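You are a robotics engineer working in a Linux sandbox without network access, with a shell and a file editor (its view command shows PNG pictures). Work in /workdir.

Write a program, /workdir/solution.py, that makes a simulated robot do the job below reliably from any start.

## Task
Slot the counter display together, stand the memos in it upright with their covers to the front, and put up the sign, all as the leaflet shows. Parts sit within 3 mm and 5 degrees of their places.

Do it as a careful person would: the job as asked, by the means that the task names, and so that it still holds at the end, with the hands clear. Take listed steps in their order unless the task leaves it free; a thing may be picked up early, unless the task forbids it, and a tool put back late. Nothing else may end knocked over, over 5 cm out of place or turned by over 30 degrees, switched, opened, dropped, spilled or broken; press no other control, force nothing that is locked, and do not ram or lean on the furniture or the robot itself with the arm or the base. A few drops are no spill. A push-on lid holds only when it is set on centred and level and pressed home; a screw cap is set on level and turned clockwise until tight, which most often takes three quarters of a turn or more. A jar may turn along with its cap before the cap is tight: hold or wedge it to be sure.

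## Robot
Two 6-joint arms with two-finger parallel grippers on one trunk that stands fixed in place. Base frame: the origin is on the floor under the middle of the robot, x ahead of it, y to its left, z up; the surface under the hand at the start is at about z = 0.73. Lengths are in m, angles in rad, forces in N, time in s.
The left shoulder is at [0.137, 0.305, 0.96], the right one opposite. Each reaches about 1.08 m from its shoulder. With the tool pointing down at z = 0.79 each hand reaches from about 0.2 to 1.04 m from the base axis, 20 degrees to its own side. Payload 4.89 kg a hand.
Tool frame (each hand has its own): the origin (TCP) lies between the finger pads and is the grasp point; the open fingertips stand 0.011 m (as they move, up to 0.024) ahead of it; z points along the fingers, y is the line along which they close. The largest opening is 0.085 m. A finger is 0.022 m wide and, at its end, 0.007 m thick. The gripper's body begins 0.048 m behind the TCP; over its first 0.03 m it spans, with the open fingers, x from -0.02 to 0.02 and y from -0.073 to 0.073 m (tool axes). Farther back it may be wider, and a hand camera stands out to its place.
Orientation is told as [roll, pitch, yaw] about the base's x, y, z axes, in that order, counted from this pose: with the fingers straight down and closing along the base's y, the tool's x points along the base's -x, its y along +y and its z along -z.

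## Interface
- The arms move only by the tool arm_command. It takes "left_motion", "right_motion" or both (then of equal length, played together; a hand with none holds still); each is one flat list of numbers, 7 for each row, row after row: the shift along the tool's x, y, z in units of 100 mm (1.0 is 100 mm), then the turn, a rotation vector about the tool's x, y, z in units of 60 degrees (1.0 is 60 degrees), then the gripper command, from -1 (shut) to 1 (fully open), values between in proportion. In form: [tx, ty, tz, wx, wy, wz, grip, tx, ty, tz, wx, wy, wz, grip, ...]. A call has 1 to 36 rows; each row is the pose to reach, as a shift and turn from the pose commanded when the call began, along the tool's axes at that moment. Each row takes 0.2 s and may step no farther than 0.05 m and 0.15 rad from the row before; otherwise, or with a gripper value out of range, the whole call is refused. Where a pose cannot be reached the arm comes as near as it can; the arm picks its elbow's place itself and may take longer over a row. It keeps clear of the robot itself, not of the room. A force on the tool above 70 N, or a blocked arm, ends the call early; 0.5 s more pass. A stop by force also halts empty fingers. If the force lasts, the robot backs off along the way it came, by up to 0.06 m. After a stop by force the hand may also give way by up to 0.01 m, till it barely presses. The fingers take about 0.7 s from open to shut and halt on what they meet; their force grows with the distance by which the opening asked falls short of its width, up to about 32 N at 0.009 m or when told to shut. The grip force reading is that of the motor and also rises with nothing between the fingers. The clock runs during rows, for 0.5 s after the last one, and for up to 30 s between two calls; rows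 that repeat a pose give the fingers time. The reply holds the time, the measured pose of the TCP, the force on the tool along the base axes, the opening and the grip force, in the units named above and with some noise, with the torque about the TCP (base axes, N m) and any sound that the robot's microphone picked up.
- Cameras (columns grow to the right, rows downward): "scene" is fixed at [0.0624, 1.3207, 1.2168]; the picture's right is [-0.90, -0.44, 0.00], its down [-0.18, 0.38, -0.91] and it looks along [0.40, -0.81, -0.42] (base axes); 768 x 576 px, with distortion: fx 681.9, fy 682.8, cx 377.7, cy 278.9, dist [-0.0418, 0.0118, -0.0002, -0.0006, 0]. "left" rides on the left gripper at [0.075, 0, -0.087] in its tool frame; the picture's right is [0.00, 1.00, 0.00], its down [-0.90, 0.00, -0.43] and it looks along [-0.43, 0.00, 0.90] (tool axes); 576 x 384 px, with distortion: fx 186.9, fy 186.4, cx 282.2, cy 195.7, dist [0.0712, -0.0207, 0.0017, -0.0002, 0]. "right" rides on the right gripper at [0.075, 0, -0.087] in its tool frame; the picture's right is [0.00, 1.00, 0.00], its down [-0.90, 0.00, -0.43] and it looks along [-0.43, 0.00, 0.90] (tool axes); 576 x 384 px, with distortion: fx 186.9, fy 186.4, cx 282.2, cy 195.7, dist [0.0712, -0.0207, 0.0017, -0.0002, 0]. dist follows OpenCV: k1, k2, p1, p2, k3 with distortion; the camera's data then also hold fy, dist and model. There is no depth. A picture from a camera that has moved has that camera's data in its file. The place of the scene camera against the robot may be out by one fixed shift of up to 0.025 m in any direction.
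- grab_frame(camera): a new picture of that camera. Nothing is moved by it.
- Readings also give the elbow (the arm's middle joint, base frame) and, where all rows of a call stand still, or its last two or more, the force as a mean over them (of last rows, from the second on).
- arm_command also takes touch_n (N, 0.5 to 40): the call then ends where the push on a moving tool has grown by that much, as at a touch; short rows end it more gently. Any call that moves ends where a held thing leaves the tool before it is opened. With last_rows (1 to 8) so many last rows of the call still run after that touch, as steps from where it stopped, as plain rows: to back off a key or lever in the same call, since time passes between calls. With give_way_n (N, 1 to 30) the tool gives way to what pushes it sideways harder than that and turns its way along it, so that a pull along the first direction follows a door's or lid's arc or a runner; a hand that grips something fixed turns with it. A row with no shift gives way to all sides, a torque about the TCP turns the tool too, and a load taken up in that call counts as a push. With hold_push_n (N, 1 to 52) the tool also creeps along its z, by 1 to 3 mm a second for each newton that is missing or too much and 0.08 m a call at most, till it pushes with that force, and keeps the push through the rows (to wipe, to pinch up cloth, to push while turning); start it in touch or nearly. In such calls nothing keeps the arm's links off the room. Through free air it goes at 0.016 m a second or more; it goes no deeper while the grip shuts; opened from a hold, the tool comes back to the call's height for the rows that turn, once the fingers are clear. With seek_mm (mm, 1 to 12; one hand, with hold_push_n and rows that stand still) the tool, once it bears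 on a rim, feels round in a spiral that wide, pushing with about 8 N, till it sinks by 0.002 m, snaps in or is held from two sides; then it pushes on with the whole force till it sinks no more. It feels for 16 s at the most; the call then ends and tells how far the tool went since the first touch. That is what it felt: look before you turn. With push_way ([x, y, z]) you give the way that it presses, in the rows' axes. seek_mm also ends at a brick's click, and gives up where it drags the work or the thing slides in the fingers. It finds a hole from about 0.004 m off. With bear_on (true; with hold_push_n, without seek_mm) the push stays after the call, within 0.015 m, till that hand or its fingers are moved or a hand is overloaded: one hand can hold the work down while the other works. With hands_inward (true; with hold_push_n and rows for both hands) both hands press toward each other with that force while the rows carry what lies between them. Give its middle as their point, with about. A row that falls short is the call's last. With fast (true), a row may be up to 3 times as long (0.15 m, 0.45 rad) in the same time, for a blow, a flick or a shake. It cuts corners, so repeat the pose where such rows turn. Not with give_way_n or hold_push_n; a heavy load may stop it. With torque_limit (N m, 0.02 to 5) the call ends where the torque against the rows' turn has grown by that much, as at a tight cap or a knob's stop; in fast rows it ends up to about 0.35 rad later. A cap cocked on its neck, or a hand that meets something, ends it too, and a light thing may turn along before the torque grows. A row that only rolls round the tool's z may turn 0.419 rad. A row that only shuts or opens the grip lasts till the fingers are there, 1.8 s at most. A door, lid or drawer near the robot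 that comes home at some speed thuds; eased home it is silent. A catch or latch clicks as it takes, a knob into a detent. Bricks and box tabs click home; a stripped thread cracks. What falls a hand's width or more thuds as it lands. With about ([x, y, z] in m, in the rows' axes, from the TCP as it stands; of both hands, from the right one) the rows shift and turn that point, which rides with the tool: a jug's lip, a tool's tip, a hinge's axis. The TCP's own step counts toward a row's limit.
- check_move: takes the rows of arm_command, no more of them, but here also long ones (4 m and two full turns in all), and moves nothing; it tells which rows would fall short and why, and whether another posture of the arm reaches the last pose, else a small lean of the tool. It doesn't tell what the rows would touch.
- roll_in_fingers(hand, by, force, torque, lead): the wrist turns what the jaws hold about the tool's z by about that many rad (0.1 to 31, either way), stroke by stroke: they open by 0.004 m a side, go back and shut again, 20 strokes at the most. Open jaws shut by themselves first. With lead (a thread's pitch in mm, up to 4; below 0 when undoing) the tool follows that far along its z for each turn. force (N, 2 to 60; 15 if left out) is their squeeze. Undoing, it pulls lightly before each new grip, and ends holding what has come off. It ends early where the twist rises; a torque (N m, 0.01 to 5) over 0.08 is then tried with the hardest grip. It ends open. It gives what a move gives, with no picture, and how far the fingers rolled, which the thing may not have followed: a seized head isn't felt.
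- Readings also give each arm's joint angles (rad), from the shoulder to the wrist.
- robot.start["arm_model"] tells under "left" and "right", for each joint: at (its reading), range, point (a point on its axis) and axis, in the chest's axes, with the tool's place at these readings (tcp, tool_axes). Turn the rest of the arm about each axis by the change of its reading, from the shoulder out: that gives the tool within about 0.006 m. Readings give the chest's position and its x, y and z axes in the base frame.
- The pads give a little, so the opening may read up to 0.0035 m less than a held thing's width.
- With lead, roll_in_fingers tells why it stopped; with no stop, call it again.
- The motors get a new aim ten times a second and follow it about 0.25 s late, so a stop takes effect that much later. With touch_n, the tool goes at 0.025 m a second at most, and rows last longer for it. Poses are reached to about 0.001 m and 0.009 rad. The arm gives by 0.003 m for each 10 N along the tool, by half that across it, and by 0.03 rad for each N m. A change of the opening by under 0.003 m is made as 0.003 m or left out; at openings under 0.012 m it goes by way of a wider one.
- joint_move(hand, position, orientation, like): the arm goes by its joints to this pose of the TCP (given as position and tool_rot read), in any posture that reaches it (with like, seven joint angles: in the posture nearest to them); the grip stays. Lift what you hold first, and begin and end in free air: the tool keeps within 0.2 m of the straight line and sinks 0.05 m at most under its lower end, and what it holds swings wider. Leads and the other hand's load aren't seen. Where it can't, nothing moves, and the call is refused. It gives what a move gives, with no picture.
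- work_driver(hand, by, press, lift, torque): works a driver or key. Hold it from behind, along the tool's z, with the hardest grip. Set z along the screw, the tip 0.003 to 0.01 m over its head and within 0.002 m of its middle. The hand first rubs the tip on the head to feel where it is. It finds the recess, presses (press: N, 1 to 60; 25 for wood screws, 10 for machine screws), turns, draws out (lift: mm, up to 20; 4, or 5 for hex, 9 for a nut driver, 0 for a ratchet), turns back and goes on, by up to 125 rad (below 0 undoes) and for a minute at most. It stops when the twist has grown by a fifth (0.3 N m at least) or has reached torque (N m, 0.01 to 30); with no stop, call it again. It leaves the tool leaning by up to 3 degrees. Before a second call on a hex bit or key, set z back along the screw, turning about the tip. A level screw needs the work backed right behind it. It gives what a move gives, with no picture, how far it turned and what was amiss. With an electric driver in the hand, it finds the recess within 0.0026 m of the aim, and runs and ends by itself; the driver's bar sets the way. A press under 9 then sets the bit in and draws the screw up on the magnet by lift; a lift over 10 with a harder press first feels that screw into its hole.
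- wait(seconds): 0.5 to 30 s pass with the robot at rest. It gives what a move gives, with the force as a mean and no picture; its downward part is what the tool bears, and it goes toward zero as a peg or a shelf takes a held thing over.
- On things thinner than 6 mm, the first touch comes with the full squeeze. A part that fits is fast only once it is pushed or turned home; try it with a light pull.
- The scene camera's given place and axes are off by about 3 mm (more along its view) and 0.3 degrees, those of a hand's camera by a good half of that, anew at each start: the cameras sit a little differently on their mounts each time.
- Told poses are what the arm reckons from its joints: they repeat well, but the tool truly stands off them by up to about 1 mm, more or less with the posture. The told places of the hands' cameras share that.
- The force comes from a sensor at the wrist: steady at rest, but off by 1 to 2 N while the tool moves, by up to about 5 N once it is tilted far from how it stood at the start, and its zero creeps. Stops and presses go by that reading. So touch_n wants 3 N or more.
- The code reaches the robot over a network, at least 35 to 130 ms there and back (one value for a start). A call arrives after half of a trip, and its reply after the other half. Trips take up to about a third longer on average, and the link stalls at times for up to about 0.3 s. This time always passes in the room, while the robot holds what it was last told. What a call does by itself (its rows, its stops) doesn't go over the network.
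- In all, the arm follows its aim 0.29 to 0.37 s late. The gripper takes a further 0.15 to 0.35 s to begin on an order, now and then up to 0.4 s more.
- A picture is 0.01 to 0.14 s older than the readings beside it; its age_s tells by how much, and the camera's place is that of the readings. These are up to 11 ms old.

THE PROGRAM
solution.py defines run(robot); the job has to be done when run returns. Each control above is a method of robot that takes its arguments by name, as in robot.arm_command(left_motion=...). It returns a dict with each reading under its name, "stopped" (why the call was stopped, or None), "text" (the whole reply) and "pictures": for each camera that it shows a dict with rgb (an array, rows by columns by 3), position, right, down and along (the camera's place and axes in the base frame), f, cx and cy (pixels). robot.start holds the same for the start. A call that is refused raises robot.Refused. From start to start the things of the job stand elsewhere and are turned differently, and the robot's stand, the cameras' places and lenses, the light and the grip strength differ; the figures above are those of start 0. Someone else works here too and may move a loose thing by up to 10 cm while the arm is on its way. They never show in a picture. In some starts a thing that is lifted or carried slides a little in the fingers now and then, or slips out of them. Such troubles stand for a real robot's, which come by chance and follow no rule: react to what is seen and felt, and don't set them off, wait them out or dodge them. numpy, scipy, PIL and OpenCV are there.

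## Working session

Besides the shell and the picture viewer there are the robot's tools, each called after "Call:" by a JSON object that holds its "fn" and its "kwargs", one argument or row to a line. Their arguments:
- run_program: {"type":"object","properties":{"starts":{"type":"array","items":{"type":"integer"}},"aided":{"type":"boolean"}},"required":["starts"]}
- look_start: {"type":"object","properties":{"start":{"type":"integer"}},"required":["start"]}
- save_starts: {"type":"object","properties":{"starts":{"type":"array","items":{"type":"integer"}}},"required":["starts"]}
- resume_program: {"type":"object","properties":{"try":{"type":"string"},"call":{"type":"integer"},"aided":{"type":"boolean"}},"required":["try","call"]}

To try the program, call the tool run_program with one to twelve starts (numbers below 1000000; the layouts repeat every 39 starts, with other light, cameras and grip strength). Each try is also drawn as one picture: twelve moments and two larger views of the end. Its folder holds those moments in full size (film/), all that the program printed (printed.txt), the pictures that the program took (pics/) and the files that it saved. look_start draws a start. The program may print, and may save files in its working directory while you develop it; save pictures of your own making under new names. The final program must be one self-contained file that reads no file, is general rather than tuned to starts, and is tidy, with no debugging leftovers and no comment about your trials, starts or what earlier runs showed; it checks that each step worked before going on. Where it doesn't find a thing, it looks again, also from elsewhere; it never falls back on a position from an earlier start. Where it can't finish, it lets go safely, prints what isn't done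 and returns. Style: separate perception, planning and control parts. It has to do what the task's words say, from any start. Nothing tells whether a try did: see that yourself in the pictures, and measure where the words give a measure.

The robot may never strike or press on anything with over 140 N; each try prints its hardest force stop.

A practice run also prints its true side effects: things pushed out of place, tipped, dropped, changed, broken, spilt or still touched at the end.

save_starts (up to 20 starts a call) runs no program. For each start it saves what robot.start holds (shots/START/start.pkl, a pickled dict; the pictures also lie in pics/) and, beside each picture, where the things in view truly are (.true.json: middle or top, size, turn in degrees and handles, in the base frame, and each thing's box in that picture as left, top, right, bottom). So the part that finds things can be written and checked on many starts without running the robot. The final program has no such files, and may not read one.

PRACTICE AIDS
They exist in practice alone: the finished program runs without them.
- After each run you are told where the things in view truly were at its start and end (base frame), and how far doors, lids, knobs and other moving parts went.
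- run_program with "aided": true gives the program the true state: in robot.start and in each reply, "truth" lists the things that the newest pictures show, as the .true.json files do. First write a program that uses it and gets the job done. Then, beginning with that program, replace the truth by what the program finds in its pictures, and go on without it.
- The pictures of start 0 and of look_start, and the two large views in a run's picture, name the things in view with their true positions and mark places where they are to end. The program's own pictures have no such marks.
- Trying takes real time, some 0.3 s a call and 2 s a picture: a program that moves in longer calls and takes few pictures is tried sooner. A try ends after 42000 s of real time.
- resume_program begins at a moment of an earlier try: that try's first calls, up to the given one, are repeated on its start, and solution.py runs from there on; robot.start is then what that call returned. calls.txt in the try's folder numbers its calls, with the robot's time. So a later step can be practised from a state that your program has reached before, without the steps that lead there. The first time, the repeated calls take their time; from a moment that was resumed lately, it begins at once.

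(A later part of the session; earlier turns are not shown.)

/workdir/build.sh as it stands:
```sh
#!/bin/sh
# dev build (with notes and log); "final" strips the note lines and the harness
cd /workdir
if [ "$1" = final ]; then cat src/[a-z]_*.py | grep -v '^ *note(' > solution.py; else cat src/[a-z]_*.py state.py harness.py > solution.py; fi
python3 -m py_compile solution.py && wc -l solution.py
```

```bash
cd /workdir && sed -n 360,700p src/h_job.py
```

```text
        return setting

    def bring(self, hand, stand, seat, entry):
        """Bring the held part over a seat of a stand, and look at it there with the other hand watching."""
        part, seat = hand.load, stand.pose @ seat
        top = max(b.boxes.corners()[:, 2].max() for b in self.scene.group(stand))
        self.travel(hand, self.planner.highest(hand, seat @ inv(part.local), top + 0.025 - seat[2, 3], entry + 0.008))
        poses = np.array([part.pose, *raised(seat, entry, 0)])
        self.post_watcher(hand, part, poses, poses @ inv(part.local))
        self.sight(hand, stand, clear=True)

    def hover(self, hand, over):
        """Bring the held part from high up to a pose just over a seat."""
        if self.rig.go(hand, over @ inv(hand.load.local), 0.01, touch_n=4):
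            raise Trouble("the part met something over its seat")

    def height(self, step):
        """How high the step's part stands over its seat."""
        return (inv(self.scene.stands[BASE].pose @ step.home) @ step.part.pose)[2, 3]

    def aim(self, hand, aimed, slack, nudge):
        """Set the held part, within a slack in millimetres, at a pose over a slot or a nudge beside it."""
        part, slack = hand.load, np.array(slack) * MM
        points, aimed = part.shape.boxes.corners() * (1, 0, 0.5), aimed @ pose((*(1.5 * slack * nudge), 0))
        self.rig.settle(hand, aimed @ inv(part.local),
                        lambda tool: (abs(carry(inv(aimed) @ tool @ part.local, points) - points)[:, :2] / slack).max())
        note('aimed', nudge, mm(inv(aimed) @ part.pose))

    def slide(self, hand, step, goal):
        """Move the held part along its way in to a height, and look. Returns whether it went as it should."""
        fit, start, base = FITS[step.shape], self.height(step), self.scene.stands[BASE]
        seat = base.pose @ step.home
        planned = seat @ step.way_in(start)
        error = twist(inv(planned) @ hand.load.pose) * fit.steer * (start < step.entry)
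        way = np.linspace(start, goal, int(abs(start - goal) / 0.0015) + 2)[1:]
        shares = ramp(abs(way - start), 0, min(0.004, abs(goal - start)))
        self.rig.follow(hand, [seat @ step.way_in(h) @ untwist(-share * error) @ inv(planned) @ hand.aim
                               for h, share in zip(way, shares)], touch_n=fit.push if goal < start else self.PULL)
        moved = self.sight(hand, base, clear=False)
        note('slid', goal * 1000, mm(inv(base.pose @ step.home) @ hand.load.pose), _force(hand), moved * 1000)
        return moved < 0.003 and self.height(step) < start - 0.0015

    def insert(self, hand, step, early):
        """Lower the part into its seat from halt to halt. Returns whether it got far enough to be let go."""
        fit = FITS[step.shape]
        goals = [halt * MM for halt in fit.halts if halt * MM > early + 0.004] + [early or -0.004]

        def descend():
            for goal in goals:
                while self.height(step) > max(goal + 0.003, 0.0012):
                    if not self.slide(hand, step, goal):
                        return

        descend()
        for _ in range(fit.lifts):
            if fit.engaged * MM < self.height(step) < step.entry - 0.01:
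                self.slide(hand, step, self.height(step) + 0.014)
                descend()
        return self.height(step) < fit.engaged * MM

    def withdraw(self, hand):
        """Lift a hand straight up until it is clear of everything. A part that holds fast is left behind."""
        start, heights = hand.aim, np.arange(0, 0.13, 0.004)
        gaps = hand.tool().gaps_at(raised(start, *heights), self.scene.obstacles([hand.load]), 0.01)
        clear = self.planner.highest(hand, start, heights[gaps < 0.003].max(initial=0) + 0.008)
        if self.rig.go(hand, clear, 0.005, touch_n=self.PULL) and hand.load:
            self.rig.go(hand, start, 0.003, touch_n=self.PULL + 3)
            self.lose(hand.load)
            raise Trouble("the part holds fast")

    def misfit(self, step):
        """How far each corner of the step's part is from its place, in the seat's axes."""
        corners = step.shape.boxes.corners()
        return carry(inv(step.home) @ step.part.local, corners) - corners

    def press(self, step, force, avoid):
        """Push the part down with the shut fingertips: a rail at its higher end, or across from a spot to avoid.

        Returns the hand that did it, the spot along the part, and how high the part was felt to stand there.
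        """
        part, rig = step.part, self.rig
        slope = (inv(step.home) @ part.local)[2, 0]
        end = np.clip(slope / 0.012, -1, 1) if avoid is None else -np.copysign(1, avoid)
        x = {UPRIGHT: 0.019, RAIL: 0.1 * end, NAME_RAIL: 0.1 * end}.get(part.shape, 0)
        depth = np.clip(self.height(step) + slope * x, 0, 0.014)
        found = self.planner.pressing(part, x, depth)
        if found is None:
            raise Trouble("there is no room to press the part home")
        hand, tool = found
        hand.asked = 0
        (self.move if hand.duty is WORKING else self.travel)(hand, shifted(tool, 0.02 * UP))
        rig.settle(hand, shifted(tool, 0.008 * UP), lambda now: norm((now - tool)[:2, 3]) / 0.001)
        rig.lower(hand, 0.01 + depth + force * 0.0003, force)
        spot = (inv(part.pose) @ tool)[0, 3]
        level = tool[2, 3] - self.height(step) - slope * spot
        felt = hand.pose[2, 3] - level
        if part.shape in RAILS and felt > 0.006:
            # The rail may rest on a tooth beside its notch.
            note('rub', felt * 1000)
            across = np.copysign(1, -self.misfit(step)[:, 1].mean()) * (part.parent.pose @ step.home)[:3, 1]
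            felt = rig.rub(hand, across, force) - level
        note('pressed', hand.side, force, 'at', spot * 1000, 'felt', felt * 1000, _force(hand))
        part.local = part.seat = shifted(step.home, max(felt, 0) * UP)
        rig.go(hand, self.planner.highest(hand, tool, 0.02), 0.015)
        return hand, spot, felt

    @staticmethod
    def least_share(part):
        """The share of its edges by which a part counts as seen. A memo's edges line up with its neighbours'."""
        return 0.5 if part.shape is MEMO else 0.36

    def inspect(self, views, step):
        """Find the step's part in the display, in or over its seat. Returns the share of its edges borne out."""
        part, span = step.part, FITS[step.shape].search
        share = self.scene.locate(views, part, span, pose(part.shape.boxes.corners().mean(0)),
                                  raised(step.home, 0, span[2]), step.home[2, 3])
        part.seat = part.local
        note('sits', part.shape.name, share, self.misfit(step).mean(0) * 1000, self.misfit(step)[:, 2].max() * 1000, mm(inv(step.home) @ part.local)[3:])
        return share

    def sits_well(self, step, height):
        """Whether the part is in its place, and less than a height over it. A snug slot holds it square."""
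        error = untwist(twist(inv(step.home) @ step.part.local) * (IN_PLANE if FITS[step.shape].snug else 1))
        middle = step.shape.boxes.corners()[:, 2].max() / 2 * UP
        return (self.misfit(step)[:, 2].max() < height and norm((carry(error, middle) - middle)[:2]) < 0.003
                and norm(twist(error)[3:]) < 4 * DEG)

    def set_in(self, hand, step):
        """Put the held part in its seat."""
        base, fit = self.scene.stands[BASE], FITS[step.shape]
        step.home = self.setting(hand, step).seat
        self.bring(hand, base, step.home, step.entry)
        self.hover(hand, base.pose @ self.setting(hand, step, step.home).seat @ step.way_in(step.entry + 0.006))
        for _ in range(3):
            self.sight(hand, base, clear=True)
            early = self.setting(hand, step, step.home).early
            self.aim(hand, base.pose @ step.home @ step.way_in(step.entry + 0.004), fit.slack, next(step.nudges))
            if self.insert(hand, step, early):
                self.let_go(hand, base, inv(base.pose) @ step.part.pose, fit.play)
                return
            self.withdraw(hand)
        raise Trouble("the part does not go in")

    def finish(self, hand, step):
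        """Look at the part in the display, and press it down for as long as it stands too high.

        The more presses in a row have felt it to be down, the higher it may look in the pictures.
        """
        part, fit, down = step.part, FITS[step.shape], []
        for force in (*self.PRESSES, None):
            self.post_watcher(hand, part, part.pose[None], hand.pose[None])
            views = self.pictures(hand)
            self.scene.track(views, part.parent)
            if self.inspect(views, step) < self.least_share(part):
                self.lose(part)
                raise Trouble("the part is not to be seen in its place")
            allowed = (0.0009 if fit.snug else 0.002, 0.002, 0.0035, np.inf)[min(len(down), 3)]
            if self.sits_well(step, allowed if force else max(allowed, 0.003)):
                part.local, part.seat = step.home if fit.snug else part.local, step.home
                return
            if not force or self.height(step) > (fit.engaged + 1) * MM:
                break
            hand, spot, felt = self.press(step, force, down[-1] if down else None)
            down = down + [spot] if abs(felt) < 0.002 else []
        step.stuck = not any(later.done for later in self.steps[self.steps.index(step):])
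        raise Trouble("the part does not sit in its place")

    def shift_base(self):
        """Slide the base a little where that brings its seats within easy reach.

        Its site counts as settled unless the move has left a seat out of reach.
        """
        base, rig, steps = self.scene.stands[BASE], self.rig, [step for step in self.steps if not step.done]
        self.site, move = base.pose, self.planner.base_move(steps)
        if move is None:
            return
        (pick, goal), hand = move, move[0].hand
        note('shift', hand.side, mm(pick.grasp), mm(inv(base.pose) @ goal))
        self.approach(pick)
        self.close_on(pick, base.pose @ pick.grasp)
        try:
            rig.go(hand, shifted(hand.aim, 0.005 * UP))
            rig.go(hand, shifted(goal @ inv(base.local), 0.005 * UP), 0.008)
            rig.go(hand, goal @ inv(base.local), 0.002)
        finally:
            self.let_go(hand, None, standing(*base.pose[:2, 3], TABLE_Z, heading(base.pose)), None)
        self.confirm(self.pictures(hand), base)
        if self.planner.effort(steps, base.pose[None])[0] < Planner.HOPELESS:
            self.site = base.pose

    def lose(self, part):
        """Take note that a part has to be looked for."""
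        note('DROP', part.shape.name, mm(part.pose))
        self.lost[part] = part.pose
        self.scene.bodies.remove(part)
        for hand in self.rig.hands:
            hand.load = None if hand.load is part else hand.load

    def find_lost(self, step, attempt):
        """Find the step's part where it has dropped to: in its rack, in the display, or loose beside them."""
        scene, part, base = self.scene, step.part, self.scene.stands[BASE]
        dropped, places = self.lost[part], [part.origin, (base, step.home, FITS[step.shape].play)]
        for stand, seat, play in sorted(places, key=lambda at: norm((at[0].pose @ at[1] - dropped)[:2, 3])):
            views = self.look_round(stand) + [self.rig.look()]
            self.confirm(views, stand)
            views += self.look_about(self.lost[part][:3, 3], attempt)
            floors = 0, stand.shape.boxes.corners()[:8, 2].max()
            loose, lying = scene.find_fallen(views, part, self.lost[part], floors), part.local
            part.put(stand, seat, play)
            seated = (self.inspect(views, step) if stand is base else
                      scene.locate(views, part, spread(10, 0, 14, 0, 8, 0), floor=seat[2, 3]))
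            note('lost part', loose, seated, mm(lying))
            if loose > max(0.5, seated + 0.12):
                part.put(None, lying, self.LOOSE_PLAY)
                step.part = None
            elif seated < (self.least_share(part) if stand is base else 0.36):
                continue
            scene.bodies.append(part)
            del self.lost[part]
            return
        raise Trouble("the part is not to be found")

    def fetch(self, step, attempt):
        """Take a part for the step."""
        kind = step.shape, step.colour
        parts = [step.part] if step.part else [b for b in self.scene.unused() if (b.shape, b.colour) == kind]
        pick, step.stuck = self.planner.fetch(step, parts), False
        step.relay = pick is None or is_loose(pick.part)
        pick = pick or self.planner.fetch(step, parts, tight=True)
        if pick is None:
            step.part = next(filter(is_loose, parts), step.part)
            if step.part and is_loose(step.part):
                self.drag(step.part)
            raise Trouble("no hand can bring the part to its seat")
        note('==', step.name, pick.hand.side, mm(pick.grasp))
        step.part, step.taken = pick.part, attempt
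        step.picks.append(pick)
        if is_loose(pick.part):
            self.pick_up(pick)
        else:
            self.take(pick, step, attempt)

    def carry_out(self, step, attempt):
        """Go on with a step from wherever it stands."""
        if step.part in self.lost:
            self.find_lost(step, attempt)
        if self.holder() and attempt >= step.taken + self.TRIES_PER_HOLD:
            step.taken = attempt
            self.put_back(self.holder())
        base = self.scene.stands[BASE]
        placed = step.part and step.part.parent is base and not step.stuck
        if self.holder() is None and not placed:
            if norm(base.pose - self.site) > 0.025:
                self.shift_base()
            self.fetch(step, attempt)
        handovers = itertools.count()
        while self.holder() and self.planner.setting(self.holder().pick(), step) is None:
            if next(handovers) > 2 or not self.hand_over(self.holder(), step):
                self.put_back(self.holder())
                raise Trouble("the part has to be taken anew")
        hand = self.holder() or next((hand for hand in self.rig.hands if hand.duty is WORKING), self.rig.hands[0])
        if hand.load:
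            self.set_in(hand, step)
        self.finish(hand, step)
        step.done = True

    def recover(self):
        """Take note of a part that has slipped out, and get the hands free of whatever they have run into."""
        for hand in self.rig.hands:
            if hand.load and hand.opening < THINNEST:
                self.lose(hand.load)
        for hand in self.rig.hands:
            if hand.duty is WORKING:
                if not hand.load and not hand.asked:
                    self.rig.grip(hand, min(hand.opening + 0.014, WIDEST))
                self.withdraw(hand)

    def insist(self, name, action):
        """Try something until it works. Returns whether it did."""
        for attempt in range(self.TRIES):
            try:
                note('STATE', _keep(self))
                if attempt:
                    self.recover()
                action(attempt)
                return True
            except (Trouble, ValueError) as trouble:
                print(f"{name}: {trouble}")
                note('TROUBLE', name, trouble)
        return False

    def assemble(self):
        """Work through the steps that are still open, in their order. Returns whether all were done."""
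        return all(step.done or self.insist(step.name, lambda attempt: self.carry_out(step, attempt))
                   for step in self.steps)

    def review(self):
        """Look the display over, and open the steps again whose parts are no longer to be seen in it."""
        base = self.scene.stands[BASE]
        views = self.look_round(base) + [self.rig.look()]
        self.confirm(views, base)
        for step in self.steps:
            share, count = self.scene.fitter.match(views, [step.part])
            note('review', step.name, share, count)
            step.done = count < 30 or share > 0.85 * self.least_share(step.part)

    def clear_away(self, attempt):
        """Put back, or else lay down, what is still in a hand, and take both hands to their rests."""
        if self.holder():
            (self.put_back if attempt < 4 else self.lay_down)(self.holder())
        for hand in self.rig.hands:
            self.park(hand)

    def do(self):
        """The whole job. Prints what is left undone."""
        self.get_up()
        if self.insist("survey", self.survey):
            self.insist("base", lambda attempt: self.shift_base())
            if self.assemble() and self.insist("last look", lambda attempt: self.review()):
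                self.assemble()
        self.insist("clearing away", self.clear_away)
        left = [step.name for step in self.steps if not step.done]
        print("Not done: " + ", ".join(left) if left else "The display is complete.")


def run(robot):
    Job(robot).do()
```

```bash
cd /workdir && ./build.sh && python3 lint.py
```

```text
2661 solution.py
unused global run
attrs only stored set()
no doc __init__ 14
no doc __init__ 12
no doc __init__ 10
undefined set()
```

Call:
{"fn": "run_program", "kwargs": {
  "starts": [402,403,405,406,407,414,415,419,422,430,435,436]
}}

```text
start 402: the program ran to its end; ended at 1323 s after 806 calls; force stops 0; side effects: none; picture: runs/032_start402/film.png
truly, at the start (base frame, m): display base middle [0.817, -0.131, 0.766], turned -126.0 degrees; slotted upright middle [0.713, 0.023, 0.789], turned -120.0 degrees; slotted upright middle [0.693, -0.011, 0.789], turned -120.0 degrees; slotted upright middle [0.673, -0.046, 0.789], turned -120.0 degrees; slotted upright middle [0.654, -0.081, 0.789], turned -120.0 degrees; name rail middle [0.959, 0.105, 0.756], turned -34.0 degrees; slotted rail middle [0.979, 0.134, 0.756], turned -34.0 degrees; slotted rail middle [0.999, 0.164, 0.756], turned -34.0 degrees; slotted rail middle [1.02, 0.194, 0.756], turned -34.0 degrees; pocket memo middle [0.631, -0.309, 0.799], turned -144.0 degrees; pocket memo middle [0.522, -0.355, 0.799], turned -173.0 degrees; pocket memo middle [0.582, -0.241, 0.799], turned -144.0 degrees; pocket memo middle [0.533, -0.438, 0.799], turned -173.0 degrees; pocket memo middle [0.557, -0.207, 0.799], turned -144.0 degrees; pocket memo middle [0.655, -0.343, 0.799], turned -144.0 degrees; pocket memo middle [0.528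, -0.397, 0.799], turned -173.0 degrees
truly, at the end (base frame, m): display base middle [0.784, -0.108, 0.766], turned -102.0 degrees; slotted upright middle [0.812, 0.021, 0.787], turned -102.0 degrees; slotted upright middle [0.775, -0.151, 0.787], turned -102.0 degrees; slotted upright middle [0.757, -0.237, 0.787], turned -102.0 degrees; slotted upright middle [0.794, -0.065, 0.787], turned -102.0 degrees; name rail middle [0.757, -0.102, 0.762], turned -102.0 degrees; slotted rail middle [0.775, -0.106, 0.792], turned -102.0 degrees; slotted rail middle [0.812, -0.114, 0.822], turned -102.0 degrees; slotted rail middle [0.794, -0.11, 0.822], turned -102.0 degrees; pocket memo middle [0.783, -0.018, 0.805], turned -102.0 degrees; pocket memo middle [0.785, -0.108, 0.835], turned -102.0 degrees; pocket memo middle [0.767, -0.194, 0.835], turned -101.0 degrees; pocket memo middle [0.822, -0.027, 0.865], turned -102.0 degrees; pocket memo middle [0.765, -0.105, 0.805], turned -102.0 degrees; pocket memo middle [0.747, -0.191, 0.805], turned -102.0 degrees; pocket memo middle [0.804, -0.021, 0.835], turned -102.0 degrees
teal memo of row 1: the memo has left the fingers
The display is complete.

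start 403: the program ran to its end; ended at 1352 s after 822 calls; force stops 0; side effects: none; picture: runs/032_start403/film.png
truly, at the start (base frame, m): display base middle [0.87, 0.047, 0.766], turned -125.0 degrees; slotted upright middle [0.741, 0.233, 0.789], turned -154.0 degrees; slotted upright middle [0.705, 0.215, 0.789], turned -154.0 degrees; slotted upright middle [0.669, 0.198, 0.789], turned -154.0 degrees; slotted upright middle [0.633, 0.181, 0.789], turned -154.0 degrees; name rail middle [0.974, 0.272, 0.756], turned -54.0 degrees; slotted rail middle [1.003, 0.293, 0.756], turned -54.0 degrees; slotted rail middle [1.032, 0.315, 0.756], turned -54.0 degrees; slotted rail middle [1.061, 0.336, 0.756], turned -54.0 degrees; pocket memo middle [0.584, -0.048, 0.799], turned -152.0 degrees; pocket memo middle [0.427, -0.133, 0.799], turned -121.0 degrees; pocket memo middle [0.545, 0.026, 0.799], turned -152.0 degrees; pocket memo middle [0.499, -0.177, 0.799], turned -121.0 degrees; pocket memo middle [0.526, 0.063, 0.799], turned -152.0 degrees; pocket memo middle [0.604, -0.086, 0.799], turned -152.0 degrees; pocket memo middle [0.463, -0.155, 0.799], turned -121.0 degrees
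truly, at the end (base frame, m): display base middle [0.83, 0.064, 0.766], turned -126.0 degrees; slotted upright middle [0.906, 0.171, 0.787], turned -125.0 degrees; slotted upright middle [0.855, 0.1, 0.787], turned -125.0 degrees; slotted upright middle [0.753, -0.043, 0.787], turned -126.0 degrees; slotted upright middle [0.804, 0.028, 0.787], turned -126.0 degrees; name rail middle [0.806, 0.08, 0.762], turned -125.0 degrees; slotted rail middle [0.822, 0.069, 0.792], turned 55.0 degrees; slotted rail middle [0.837, 0.058, 0.822], turned 55.0 degrees; slotted rail middle [0.853, 0.047, 0.822], turned 54.0 degrees; pocket memo middle [0.866, 0.146, 0.805], turned -125.0 degrees; pocket memo middle [0.829, 0.063, 0.835], turned -125.0 degrees; pocket memo middle [0.778, -0.007, 0.835], turned -125.0 degrees; pocket memo middle [0.897, 0.124, 0.865], turned -125.0 degrees; pocket memo middle [0.814, 0.074, 0.805], turned -125.0 degrees; pocket memo middle [0.765, 0.003, 0.805], turned -126.0 degrees; pocket memo middle [0.88, 0.135, 0.835], turned -125.0 degrees
The display is complete.

start 405: the program ran to its end; ended at 1396 s after 810 calls; force stops 0; side effects: none; picture: runs/032_start405/film.png
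truly, at the start (base frame, m): display base middle [0.874, 0.03, 0.766], turned 39.0 degrees; slotted upright middle [0.815, 0.149, 0.789], turned -159.0 degrees; slotted upright middle [0.778, 0.134, 0.789], turned -159.0 degrees; slotted upright middle [0.74, 0.12, 0.789], turned -159.0 degrees; slotted upright middle [0.703, 0.106, 0.789], turned -159.0 degrees; name rail middle [1.032, 0.198, 0.756], turned -31.0 degrees; slotted rail middle [1.05, 0.229, 0.756], turned -31.0 degrees; slotted rail middle [1.069, 0.26, 0.756], turned -31.0 degrees; slotted rail middle [1.087, 0.291, 0.756], turned -31.0 degrees; pocket memo middle [0.72, -0.173, 0.799], turned -137.0 degrees; pocket memo middle [0.598, -0.196, 0.799], turned -166.0 degrees; pocket memo middle [0.663, -0.111, 0.799], turned -137.0 degrees; pocket memo middle [0.618, -0.278, 0.799], turned -166.0 degrees; pocket memo middle [0.634, -0.081, 0.799], turned -137.0 degrees; pocket memo middle [0.749, -0.203, 0.799], turned -137.0 degrees; pocket memo middle [0.608, -0.237, 0.799], turned -166.0 degrees
truly, at the end (base frame, m): display base middle [0.837, 0.031, 0.766], turned 47.0 degrees; slotted upright middle [0.747, -0.066, 0.787], turned 47.0 degrees; slotted upright middle [0.867, 0.063, 0.787], turned 47.0 degrees; slotted upright middle [0.927, 0.127, 0.787], turned 47.0 degrees; slotted upright middle [0.807, -0.001, 0.787], turned 47.0 degrees; name rail middle [0.858, 0.011, 0.762], turned 47.0 degrees; slotted rail middle [0.844, 0.024, 0.792], turned 47.0 degrees; slotted rail middle [0.816, 0.051, 0.822], turned 47.0 degrees; slotted rail middle [0.83, 0.038, 0.822], turned 47.0 degrees; pocket memo middle [0.777, -0.034, 0.835], turned 47.0 degrees; pocket memo middle [0.824,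 0.043, 0.865], turned 47.0 degrees; pocket memo middle [0.911, 0.083, 0.805], turned 47.0 degrees; pocket memo middle [0.763, -0.021, 0.865], turned 47.0 degrees; pocket memo middle [0.897, 0.095, 0.835], turned 47.0 degrees; pocket memo middle [0.791, -0.047, 0.805], turned 47.0 degrees; pocket memo middle [0.883, 0.109, 0.865], turned 47.0 degrees
orange memo of row 1: the rail rack was hard to see
The display is complete.

start 406: the program ran to its end; ended at 1463 s after 804 calls; force stops 0; side effects: none; picture: runs/032_start406/film.png
truly, at the start (base frame, m): display base middle [0.818, -0.049, 0.766], turned 33.0 degrees; slotted upright middle [0.778, 0.145, 0.789], turned -133.0 degrees; slotted upright middle [0.751, 0.115, 0.789], turned -133.0 degrees; slotted upright middle [0.723, 0.086, 0.789], turned -133.0 degrees; slotted upright middle [0.696, 0.057, 0.789], turned -133.0 degrees; name rail middle [0.933, 0.153, 0.756], turned -33.0 degrees; slotted rail middle [0.953, 0.183, 0.756], turned -33.0 degrees; slotted rail middle [0.972, 0.213, 0.756], turned -33.0 degrees; slotted rail middle [0.992, 0.244, 0.756], turned -33.0 degrees; pocket memo middle [0.532, -0.133, 0.799], turned -146.0 degrees; pocket memo middle [0.382, -0.182, 0.799], turned -138.0 degrees; pocket memo middle [0.485, -0.064, 0.799], turned -146.0 degrees; pocket memo middle [0.438, -0.244, 0.799], turned -138.0 degrees; pocket memo middle [0.461, -0.029, 0.799], turned -146.0 degrees; pocket memo middle [0.556, -0.168, 0.799], turned -146.0 degrees; pocket memo middle [0.41, -0.213, 0.799], turned -138.0 degrees
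truly, at the end (base frame, m): display base middle [0.777, -0.039, 0.766], turned 56.0 degrees; slotted upright middle [0.85, 0.071, 0.787], turned 56.0 degrees; slotted upright middle [0.801, -0.002, 0.787], turned 56.0 degrees; slotted upright middle [0.752, -0.075, 0.787], turned 56.0 degrees; slotted upright middle [0.703, -0.148, 0.787], turned 57.0 degrees; name rail middle [0.8, -0.054, 0.762], turned 56.0 degrees; slotted rail middle [0.769, -0.033, 0.822], turned 56.0 degrees; slotted rail middle [0.753, -0.022, 0.822], turned 56.0 degrees; slotted rail middle [0.784, -0.044, 0.792], turned 56.0 degrees; pocket memo middle [0.743, -0.122, 0.805], turned 56.0 degrees; pocket memo middle [0.777, -0.039, 0.835], turned 55.0 degrees; pocket memo middle [0.826, 0.034, 0.835], turned 56.0 degrees; pocket memo middle [0.711, -0.101, 0.865], turned 56.0 degrees; pocket memo middle [0.792, -0.049, 0.805], turned 55.0 degrees; pocket memo middle [0.841, 0.025, 0.805], turned 56.0 degrees; pocket memo middle [0.727, -0.111, 0.835], turned 56.0 degrees
The display is complete.

start 407: the program ran to its end; ended at 1835 s after 1006 calls; force stops 0; side effects: none; picture: runs/032_start407/film.png
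truly, at the start (base frame, m): display base middle [0.851, -0.114, 0.766], turned 48.0 degrees; slotted upright middle [0.832, 0.127, 0.789], turned -118.0 degrees; slotted upright middle [0.813, 0.092, 0.789], turned -118.0 degrees; slotted upright middle [0.795, 0.056, 0.789], turned -118.0 degrees; slotted upright middle [0.776, 0.021, 0.789], turned -118.0 degrees; name rail middle [0.993, 0.128, 0.756], turned -27.0 degrees; slotted rail middle [1.01, 0.16, 0.756], turned -27.0 degrees; slotted rail middle [1.026, 0.192, 0.756], turned -27.0 degrees; slotted rail middle [1.043, 0.224, 0.756], turned -27.0 degrees; pocket memo middle [0.635, -0.267, 0.799], turned -141.0 degrees; pocket memo middle [0.433, -0.279, 0.799], turned -131.0 degrees; pocket memo middle [0.582, -0.202, 0.799], turned -141.0 degrees; pocket memo middle [0.496, -0.334, 0.799], turned -131.0 degrees; pocket memo middle [0.555, -0.169, 0.799], turned -141.0 degrees; pocket memo middle [0.662, -0.299, 0.799], turned -141.0 degrees; pocket memo middle [0.464, -0.307, 0.799], turned -131.0 degrees
truly, at the end (base frame, m): display base middle [0.825, -0.137, 0.766], turned 69.0 degrees; slotted upright middle [0.873, -0.014, 0.787], turned 69.0 degrees; slotted upright middle [0.841, -0.096, 0.787], turned 69.0 degrees; slotted upright middle [0.81, -0.178, 0.788], turned 69.0 degrees; slotted upright middle [0.777, -0.26, 0.787], turned 69.0 degrees; name rail middle [0.852, -0.148, 0.762], turned 69.0 degrees; slotted rail middle [0.806, -0.162, 0.859], turned 68.0 degrees; slotted rail middle [1.054, 0.176, 0.756], turned -27.0 degrees; slotted rail middle [0.834, -0.141, 0.793], turned -111.0 degrees; pocket memo middle [0.635, -0.267, 0.799], turned -141.0 degrees; pocket memo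 middle [0.433, -0.279, 0.799], turned -131.0 degrees; pocket memo middle [0.582, -0.202, 0.799], turned -141.0 degrees; pocket memo middle [0.496, -0.334, 0.799], turned -131.0 degrees; pocket memo middle [0.555, -0.169, 0.799], turned -141.0 degrees; pocket memo middle [0.662, -0.299, 0.799], turned -141.0 degrees; pocket memo middle [0.464, -0.307, 0.799], turned -131.0 degrees
rail 2: the part does not sit in its place
rail 2: the part does not sit in its place
rail 2: the part does not sit in its place
rail 2: the part is not to be seen in its place
rail 2: the part is not to be found
rail 2: the part met something over its seat
rail 2: the part met something over its seat
rail 2: the part met something over its seat
rail 2: the arm was stopped on its way
rail 2: the part met something over its seat
rail 2: the part met something over its seat
rail 2: the part met something over its seat
clearing away: the base was hard to see
Not done: rail 2, rail 3, orange memo of row 1, teal memo of row 1, purple memo of row 1, orange memo of row 2, teal memo of row 2, purple memo of row 2, orange memo of row 3, teal memo of row 3, purple memo of row 3, sign

start 414: the program ran to its end; ended at 1241 s after 772 calls; force stops 0; side effects: none; picture: runs/032_start414/film.png
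truly, at the start (base frame, m): display base middle [0.812, -0.104, 0.766], turned -159.0 degrees; slotted upright middle [0.72, 0.041, 0.789], turned -160.0 degrees; slotted upright middle [0.682, 0.027, 0.789], turned -160.0 degrees; slotted upright middle [0.645, 0.014, 0.789], turned -160.0 degrees; slotted upright middle [0.607, 0.0, 0.789], turned -160.0 degrees; name rail middle [0.963, 0.118, 0.756], turned -20.0 degrees; slotted rail middle [0.975, 0.152, 0.756], turned -20.0 degrees; slotted rail middle [0.988, 0.186, 0.756], turned -20.0 degrees; slotted rail middle [1.0, 0.22, 0.756], turned -20.0 degrees; pocket memo middle [0.626, -0.25, 0.799], turned -140.0 degrees; pocket memo middle [0.45, -0.266, 0.799], turned -154.0 degrees; pocket memo middle [0.572, -0.186, 0.799], turned -140.0 degrees; pocket memo middle [0.486, -0.342, 0.799], turned -154.0 degrees; pocket memo middle [0.545, -0.154, 0.799], turned -140.0 degrees; pocket memo middle [0.653, -0.282, 0.799], turned -140.0 degrees; pocket memo middle [0.468, -0.304, 0.799], turned -154.0 degrees
truly, at the end (base frame, m): display base middle [0.778, -0.076, 0.766], turned -145.0 degrees; slotted upright middle [0.885, 0.001, 0.787], turned -144.0 degrees; slotted upright middle [0.813, -0.05, 0.787], turned -145.0 degrees; slotted upright middle [0.742, -0.101, 0.787], turned -145.0 degrees; slotted upright middle [0.67, -0.152, 0.787], turned -145.0 degrees; name rail middle [0.761, -0.053, 0.762], turned -145.0 degrees; slotted rail middle [0.783, -0.083, 0.822], turned 35.0 degrees; slotted rail middle [0.794, -0.099, 0.822], turned 36.0 degrees; slotted rail middle [0.772, -0.068, 0.792], turned 35.0 degrees; pocket memo middle [0.838, -0.009, 0.805], turned -144.0 degrees; pocket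 memo middle [0.777, -0.076, 0.835], turned -144.0 degrees; pocket memo middle [0.706, -0.126, 0.835], turned -145.0 degrees; pocket memo middle [0.861, -0.041, 0.865], turned -145.0 degrees; pocket memo middle [0.767, -0.061, 0.805], turned -144.0 degrees; pocket memo middle [0.696, -0.11, 0.805], turned -144.0 degrees; pocket memo middle [0.85, -0.025, 0.835], turned -144.0 degrees
The display is complete.

start 415: the program ran to its end; ended at 1386 s after 842 calls; force stops 0; side effects: none; picture: runs/032_start415/film.png
truly, at the start (base frame, m): display base middle [0.853, -0.065, 0.766], turned -113.0 degrees; slotted upright middle [0.769, 0.192, 0.789], turned -130.0 degrees; slotted upright middle [0.743, 0.161, 0.789], turned -130.0 degrees; slotted upright middle [0.717, 0.131, 0.789], turned -130.0 degrees; slotted upright middle [0.691, 0.1, 0.789], turned -130.0 degrees; name rail middle [1.03, 0.194, 0.756], turned -37.0 degrees; slotted rail middle [1.051, 0.223, 0.756], turned -37.0 degrees; slotted rail middle [1.073, 0.251, 0.756], turned -37.0 degrees; slotted rail middle [1.095, 0.28, 0.756], turned -37.0 degrees; pocket memo middle [0.634, -0.192, 0.799], turned -143.0 degrees; pocket memo middle [0.416, -0.181, 0.799], turned -129.0 degrees; pocket memo middle [0.583, -0.125, 0.799], turned -143.0 degrees; pocket memo middle [0.481, -0.235, 0.799], turned -129.0 degrees; pocket memo middle [0.558, -0.091, 0.799], turned -143.0 degrees; pocket memo middle [0.659, -0.226, 0.799], turned -143.0 degrees; pocket memo middle [0.449, -0.208, 0.799], turned -129.0 degrees
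truly, at the end (base frame, m): display base middle [0.817, -0.055, 0.766], turned -92.0 degrees; slotted upright middle [0.82, 0.076, 0.787], turned -91.0 degrees; slotted upright middle [0.818, -0.011, 0.787], turned -91.0 degrees; slotted upright middle [0.813, -0.187, 0.787], turned -92.0 degrees; slotted upright middle [0.816, -0.099, 0.787], turned -91.0 degrees; name rail middle [0.788, -0.055, 0.762], turned -92.0 degrees; slotted rail middle [0.807, -0.055, 0.792], turned -92.0 degrees; slotted rail middle [0.826, -0.056, 0.822], turned -92.0 degrees; slotted rail middle [0.845, -0.056, 0.822], turned -92.0 degrees; pocket memo middle [0.801, 0.032, 0.805], turned -92.0 degrees; pocket memo middle [0.816, -0.056, 0.835], turned -91.0 degrees; pocket memo middle [0.815, -0.143, 0.835], turned -92.0 degrees; pocket memo middle [0.838, 0.031, 0.865], turned -91.0 degrees; pocket memo middle [0.797, -0.056, 0.805], turned -91.0 degrees; pocket memo middle [0.794, -0.143, 0.805], turned -91.0 degrees; pocket memo middle [0.818, 0.033, 0.835], turned -91.0 degrees
name rail: the base was hard to see
name rail: the upright rack was hard to see
purple memo of row 3: the upright rack was hard to see
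The display is complete.

start 419: the program ran to its end; ended at 1344 s after 854 calls; force stops 0; side effects: none; picture: runs/032_start419/film.png
truly, at the start (base frame, m): display base middle [0.805, -0.08, 0.766], turned -129.0 degrees; slotted upright middle [0.747, 0.046, 0.789], turned -161.0 degrees; slotted upright middle [0.709, 0.033, 0.789], turned -161.0 degrees; slotted upright middle [0.671, 0.02, 0.789], turned -161.0 degrees; slotted upright middle [0.633, 0.007, 0.789], turned -161.0 degrees; name rail middle [1.012, 0.045, 0.756], turned -36.0 degrees; slotted rail middle [1.033, 0.074, 0.756], turned -36.0 degrees; slotted rail middle [1.054, 0.103, 0.756], turned -36.0 degrees; slotted rail middle [1.075, 0.132, 0.756], turned -36.0 degrees; pocket memo middle [0.63, -0.239, 0.799], turned -132.0 degrees; pocket memo middle [0.402, -0.361, 0.799], turned -116.0 degrees; pocket memo middle [0.567, -0.183, 0.799], turned -132.0 degrees; pocket memo middle [0.477, -0.398, 0.799], turned -116.0 degrees; pocket memo middle [0.536, -0.155, 0.799], turned -132.0 degrees; pocket memo middle [0.661, -0.267, 0.799], turned -132.0 degrees; pocket memo middle [0.44, -0.379, 0.799], turned -116.0 degrees
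truly, at the end (base frame, m): display base middle [0.772, -0.061, 0.766], turned -138.0 degrees; slotted upright middle [0.869, 0.028, 0.787], turned -137.0 degrees; slotted upright middle [0.804, -0.031, 0.787], turned -137.0 degrees; slotted upright middle [0.739, -0.09, 0.787], turned -137.0 degrees; slotted upright middle [0.674, -0.149, 0.787], turned -138.0 degrees; name rail middle [0.752, -0.039, 0.762], turned -138.0 degrees; slotted rail middle [0.766, -0.054, 0.792], turned 42.0 degrees; slotted rail middle [0.791, -0.081, 0.822], turned 42.0 degrees; slotted rail middle [0.778, -0.068, 0.822], turned 42.0 degrees; pocket memo middle [0.823, 0.013, 0.805], turned -137.0 degrees; pocket memo middle [0.771, -0.062, 0.835], turned -138.0 degrees; pocket memo middle [0.694, -0.105, 0.805], turned -138.0 degrees; pocket memo middle [0.851, -0.015, 0.865], turned -138.0 degrees; pocket memo middle [0.759, -0.048, 0.805], turned -137.0 degrees; pocket memo middle [0.706, -0.12, 0.835], turned -138.0 degrees; pocket memo middle [0.835, -0.002, 0.835], turned -138.0 degrees
The display is complete.

start 422: the program ran to its end; ended at 1371 s after 819 calls; force stops 0; side effects: none; picture: runs/032_start422/film.png
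truly, at the start (base frame, m): display base middle [0.81, -0.168, 0.766], turned 63.0 degrees; slotted upright middle [0.774, 0.078, 0.789], turned -136.0 degrees; slotted upright middle [0.745, 0.05, 0.789], turned -136.0 degrees; slotted upright middle [0.717, 0.022, 0.789], turned -136.0 degrees; slotted upright middle [0.688, -0.006, 0.789], turned -136.0 degrees; name rail middle [0.945, 0.013, 0.756], turned -39.0 degrees; slotted rail middle [0.968, 0.041, 0.756], turned -39.0 degrees; slotted rail middle [0.99, 0.069, 0.756], turned -39.0 degrees; slotted rail middle [1.013, 0.097, 0.756], turned -39.0 degrees; pocket memo middle [0.567, -0.267, 0.799], turned -123.0 degrees; pocket memo middle [0.384, -0.322, 0.799], turned -160.0 degrees; pocket memo middle [0.497, -0.221, 0.799], turned -123.0 degrees; pocket memo middle [0.413, -0.401, 0.799], turned -160.0 degrees; pocket memo middle [0.461, -0.199, 0.799], turned -123.0 degrees; pocket memo middle [0.602, -0.29, 0.799], turned -123.0 degrees; pocket memo middle [0.399, -0.362, 0.799], turned -160.0 degrees
truly, at the end (base frame, m): display base middle [0.781, -0.167, 0.766], turned 79.0 degrees; slotted upright middle [0.756, -0.297, 0.787], turned 79.0 degrees; slotted upright middle [0.79, -0.124, 0.787], turned 79.0 degrees; slotted upright middle [0.806, -0.038, 0.787], turned 79.0 degrees; slotted upright middle [0.773, -0.21, 0.787], turned 79.0 degrees; name rail middle [0.809, -0.173, 0.762], turned 79.0 degrees; slotted rail middle [0.79, -0.169, 0.792], turned -101.0 degrees; slotted rail middle [0.754, -0.162, 0.822], turned -101.0 degrees; slotted rail middle [0.772, -0.166, 0.822], turned -101.0 degrees; pocket memo middle [0.782, -0.257, 0.805], turned 79.0 degrees; pocket memo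 middle [0.781, -0.167, 0.835], turned 79.0 degrees; pocket memo middle [0.798, -0.081, 0.835], turned 79.0 degrees; pocket memo middle [0.744, -0.251, 0.865], turned 79.0 degrees; pocket memo middle [0.799, -0.171, 0.805], turned 79.0 degrees; pocket memo middle [0.817, -0.084, 0.805], turned 79.0 degrees; pocket memo middle [0.765, -0.255, 0.835], turned 80.0 degrees
The display is complete.

start 430: the program ran to its end; ended at 2690 s after 1212 calls; force stops 0; side effects: none; picture: runs/032_start430/film.png
truly, at the start (base frame, m): display base middle [0.832, -0.041, 0.766], turned 53.0 degrees; slotted upright middle [0.777, 0.08, 0.789], turned -153.0 degrees; slotted upright middle [0.741, 0.061, 0.789], turned -153.0 degrees; slotted upright middle [0.706, 0.043, 0.789], turned -153.0 degrees; slotted upright middle [0.67, 0.025, 0.789], turned -153.0 degrees; name rail middle [0.926, 0.202, 0.756], turned -50.0 degrees; slotted rail middle [0.954, 0.225, 0.756], turned -50.0 degrees; slotted rail middle [0.981, 0.248, 0.756], turned -50.0 degrees; slotted rail middle [1.009, 0.271, 0.756], turned -50.0 degrees; pocket memo middle [0.593, -0.221, 0.799], turned -136.0 degrees; pocket memo middle [0.479, -0.313, 0.799], turned -110.0 degrees; pocket memo middle [0.534, -0.161, 0.799], turned -136.0 degrees; pocket memo middle [0.557, -0.343, 0.799], turned -110.0 degrees; pocket memo middle [0.505, -0.131, 0.799], turned -136.0 degrees; pocket memo middle [0.623, -0.25, 0.799], turned -136.0 degrees; pocket memo middle [0.518, -0.328, 0.799], turned -110.0 degrees
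truly, at the end (base frame, m): display base middle [0.794, -0.057, 0.766], turned 52.0 degrees; slotted upright middle [0.767, -0.091, 0.787], turned 52.0 degrees; slotted upright middle [0.875, 0.047, 0.787], turned 52.0 degrees; slotted upright middle [0.821, -0.022, 0.787], turned 52.0 degrees; slotted upright middle [0.713, -0.161, 0.787], turned 52.0 degrees; name rail middle [0.816, -0.074, 0.762], turned 52.0 degrees; slotted rail middle [0.802, -0.062, 0.792], turned 52.0 degrees; slotted rail middle [0.787, -0.05, 0.822], turned 52.0 degrees; slotted rail middle [0.772, -0.039, 0.822], turned 52.0 degrees; pocket memo middle [0.756, -0.137, 0.805], turned 52.0 degrees; pocket memo middle [0.849, 0.013, 0.835], turned 52.0 degrees; pocket memo middle [0.726, -0.114, 0.865], turned 52.0 degrees; pocket memo middle [0.809, -0.068, 0.805], turned 52.0 degrees; pocket memo middle [0.863, 0.001, 0.805], turned 52.0 degrees; pocket memo middle [0.74, -0.126, 0.835], turned 52.0 degrees; pocket memo middle [0.781, -0.045, 0.865], turned 52.0 degrees
upright 3: the upright has left the fingers
upright 3: the part is not to be found
upright 3: the part is not to be found
upright 3: the part is not to be found
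upright 3: the part is not to be found
upright 3: the part is not to be found
upright 3: the part is not to be found
upright 3: the part is not to be found
upright 3: the part is not to be found
upright 3: the part is not to be found
upright 4: no hand can bring the part to its seat
The display is complete.

start 435: the program ran to its end; ended at 1311 s after 824 calls; force stops 0; side effects: none; picture: runs/032_start435/film.png
truly, at the start (base frame, m): display base middle [0.856, 0.183, 0.766], turned -47.0 degrees; slotted upright middle [0.723, 0.174, 0.789], turned -127.0 degrees; slotted upright middle [0.699, 0.142, 0.789], turned -127.0 degrees; slotted upright middle [0.675, 0.11, 0.789], turned -127.0 degrees; slotted upright middle [0.651, 0.078, 0.789], turned -127.0 degrees; name rail middle [1.0, 0.233, 0.756], turned -38.0 degrees; slotted rail middle [1.022, 0.262, 0.756], turned -38.0 degrees; slotted rail middle [1.045, 0.29, 0.756], turned -38.0 degrees; slotted rail middle [1.067, 0.318, 0.756], turned -38.0 degrees; pocket memo middle [0.735, -0.108, 0.799], turned -99.0 degrees; pocket memo middle [0.41, -0.214, 0.799], turned -113.0 degrees; pocket memo middle [0.652, -0.095, 0.799], turned -99.0 degrees; pocket memo middle [0.487, -0.247, 0.799], turned -113.0 degrees; pocket memo middle [0.611, -0.089, 0.799], turned -99.0 degrees; pocket memo middle [0.777, -0.114, 0.799], turned -99.0 degrees; pocket memo middle [0.448, -0.231, 0.799], turned -113.0 degrees
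truly, at the end (base frame, m): display base middle [0.829, 0.155, 0.766], turned -72.0 degrees; slotted upright middle [0.789, 0.281, 0.787], turned -72.0 degrees; slotted upright middle [0.843, 0.113, 0.787], turned -72.0 degrees; slotted upright middle [0.869, 0.03, 0.787], turned -73.0 degrees; slotted upright middle [0.816, 0.197, 0.787], turned -72.0 degrees; name rail middle [0.802, 0.147, 0.762], turned -72.0 degrees; slotted rail middle [0.82, 0.152, 0.792], turned -72.0 degrees; slotted rail middle [0.838, 0.158, 0.822], turned -72.0 degrees; slotted rail middle [0.857, 0.164, 0.822], turned -72.0 degrees; pocket memo middle [0.785, 0.232, 0.805], turned -73.0 degrees; pocket memo middle [0.847, 0.162, 0.865], turned -73.0 degrees; pocket memo middle [0.839, 0.066, 0.805], turned -72.0 degrees; pocket memo middle [0.803, 0.239, 0.835], turned -73.0 degrees; pocket memo middle [0.811, 0.149, 0.805], turned -72.0 degrees; pocket memo middle [0.856, 0.072, 0.835], turned -72.0 degrees; pocket memo middle [0.821, 0.246, 0.865], turned -73.0 degrees
The display is complete.

start 436: the program ran to its end; ended at 411 s after 231 calls; force stops 0; side effects: none; picture: runs/032_start436/film.png
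truly, at the start (base frame, m): display base middle [0.827, -0.062, 0.766], turned -134.0 degrees; slotted upright middle [0.786, 0.094, 0.789], turned -159.0 degrees; slotted upright middle [0.749, 0.08, 0.789], turned -159.0 degrees; slotted upright middle [0.711, 0.065, 0.789], turned -159.0 degrees; slotted upright middle [0.674, 0.051, 0.789], turned -159.0 degrees; name rail middle [0.979, 0.16, 0.756], turned -68.0 degrees; slotted rail middle [1.013, 0.173, 0.756], turned -68.0 degrees; slotted rail middle [1.046, 0.186, 0.756], turned -68.0 degrees; slotted rail middle [1.079, 0.2, 0.756], turned -68.0 degrees; pocket memo middle [0.587, -0.175, 0.799], turned -123.0 degrees; pocket memo middle [0.386, -0.242, 0.799], turned -128.0 degrees; pocket memo middle [0.517, -0.129, 0.799], turned -123.0 degrees; pocket memo middle [0.452, -0.295, 0.799], turned -128.0 degrees; pocket memo middle [0.482, -0.106, 0.799], turned -123.0 degrees; pocket memo middle [0.622, -0.198, 0.799], turned -123.0 degrees; pocket memo middle [0.419, -0.269, 0.799], turned -128.0 degrees
truly, at the end (base frame, m): display base middle [0.827, -0.062, 0.766], turned -134.0 degrees; slotted upright middle [0.919, 0.032, 0.787], turned -134.0 degrees; slotted upright middle [0.75, 0.081, 0.789], turned -160.0 degrees; slotted upright middle [0.714, 0.066, 0.789], turned -160.0 degrees; slotted upright middle [0.676, 0.052, 0.789], turned -160.0 degrees; name rail middle [0.979, 0.16, 0.756], turned -68.0 degrees; slotted rail middle [1.013, 0.173, 0.756], turned -68.0 degrees; slotted rail middle [1.046, 0.186, 0.756], turned -68.0 degrees; slotted rail middle [1.079, 0.2, 0.756], turned -68.0 degrees; pocket memo middle [0.587, -0.175, 0.799], turned -123.0 degrees; pocket memo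 middle [0.386, -0.242, 0.799], turned -128.0 degrees; pocket memo middle [0.517, -0.129, 0.799], turned -123.0 degrees; pocket memo middle [0.452, -0.295, 0.799], turned -128.0 degrees; pocket memo middle [0.482, -0.106, 0.799], turned -123.0 degrees; pocket memo middle [0.622, -0.198, 0.799], turned -123.0 degrees; pocket memo middle [0.419, -0.269, 0.799], turned -128.0 degrees
upright 2: there is no free way for the arm
upright 2: there is no free way for the arm
upright 2: there is no free way for the arm
upright 2: there is no free way for the arm
upright 2: there is no free way for the arm
upright 2: there is no free way for the arm
upright 2: there is no free way for the arm
upright 2: there is no free way for the arm
upright 2: there is no free way for the arm
upright 2: there is no free way for the arm
upright 2: there is no free way for the arm
upright 2: there is no free way for the arm
Not done: upright 2, upright 3, upright 4, name rail, rail 1, rail 2, rail 3, orange memo of row 1, teal memo of row 1, purple memo of row 1, orange memo of row 2, teal memo of row 2, purple memo of row 2, orange memo of row 3, teal memo of row 3, purple memo of row 3, sign
```

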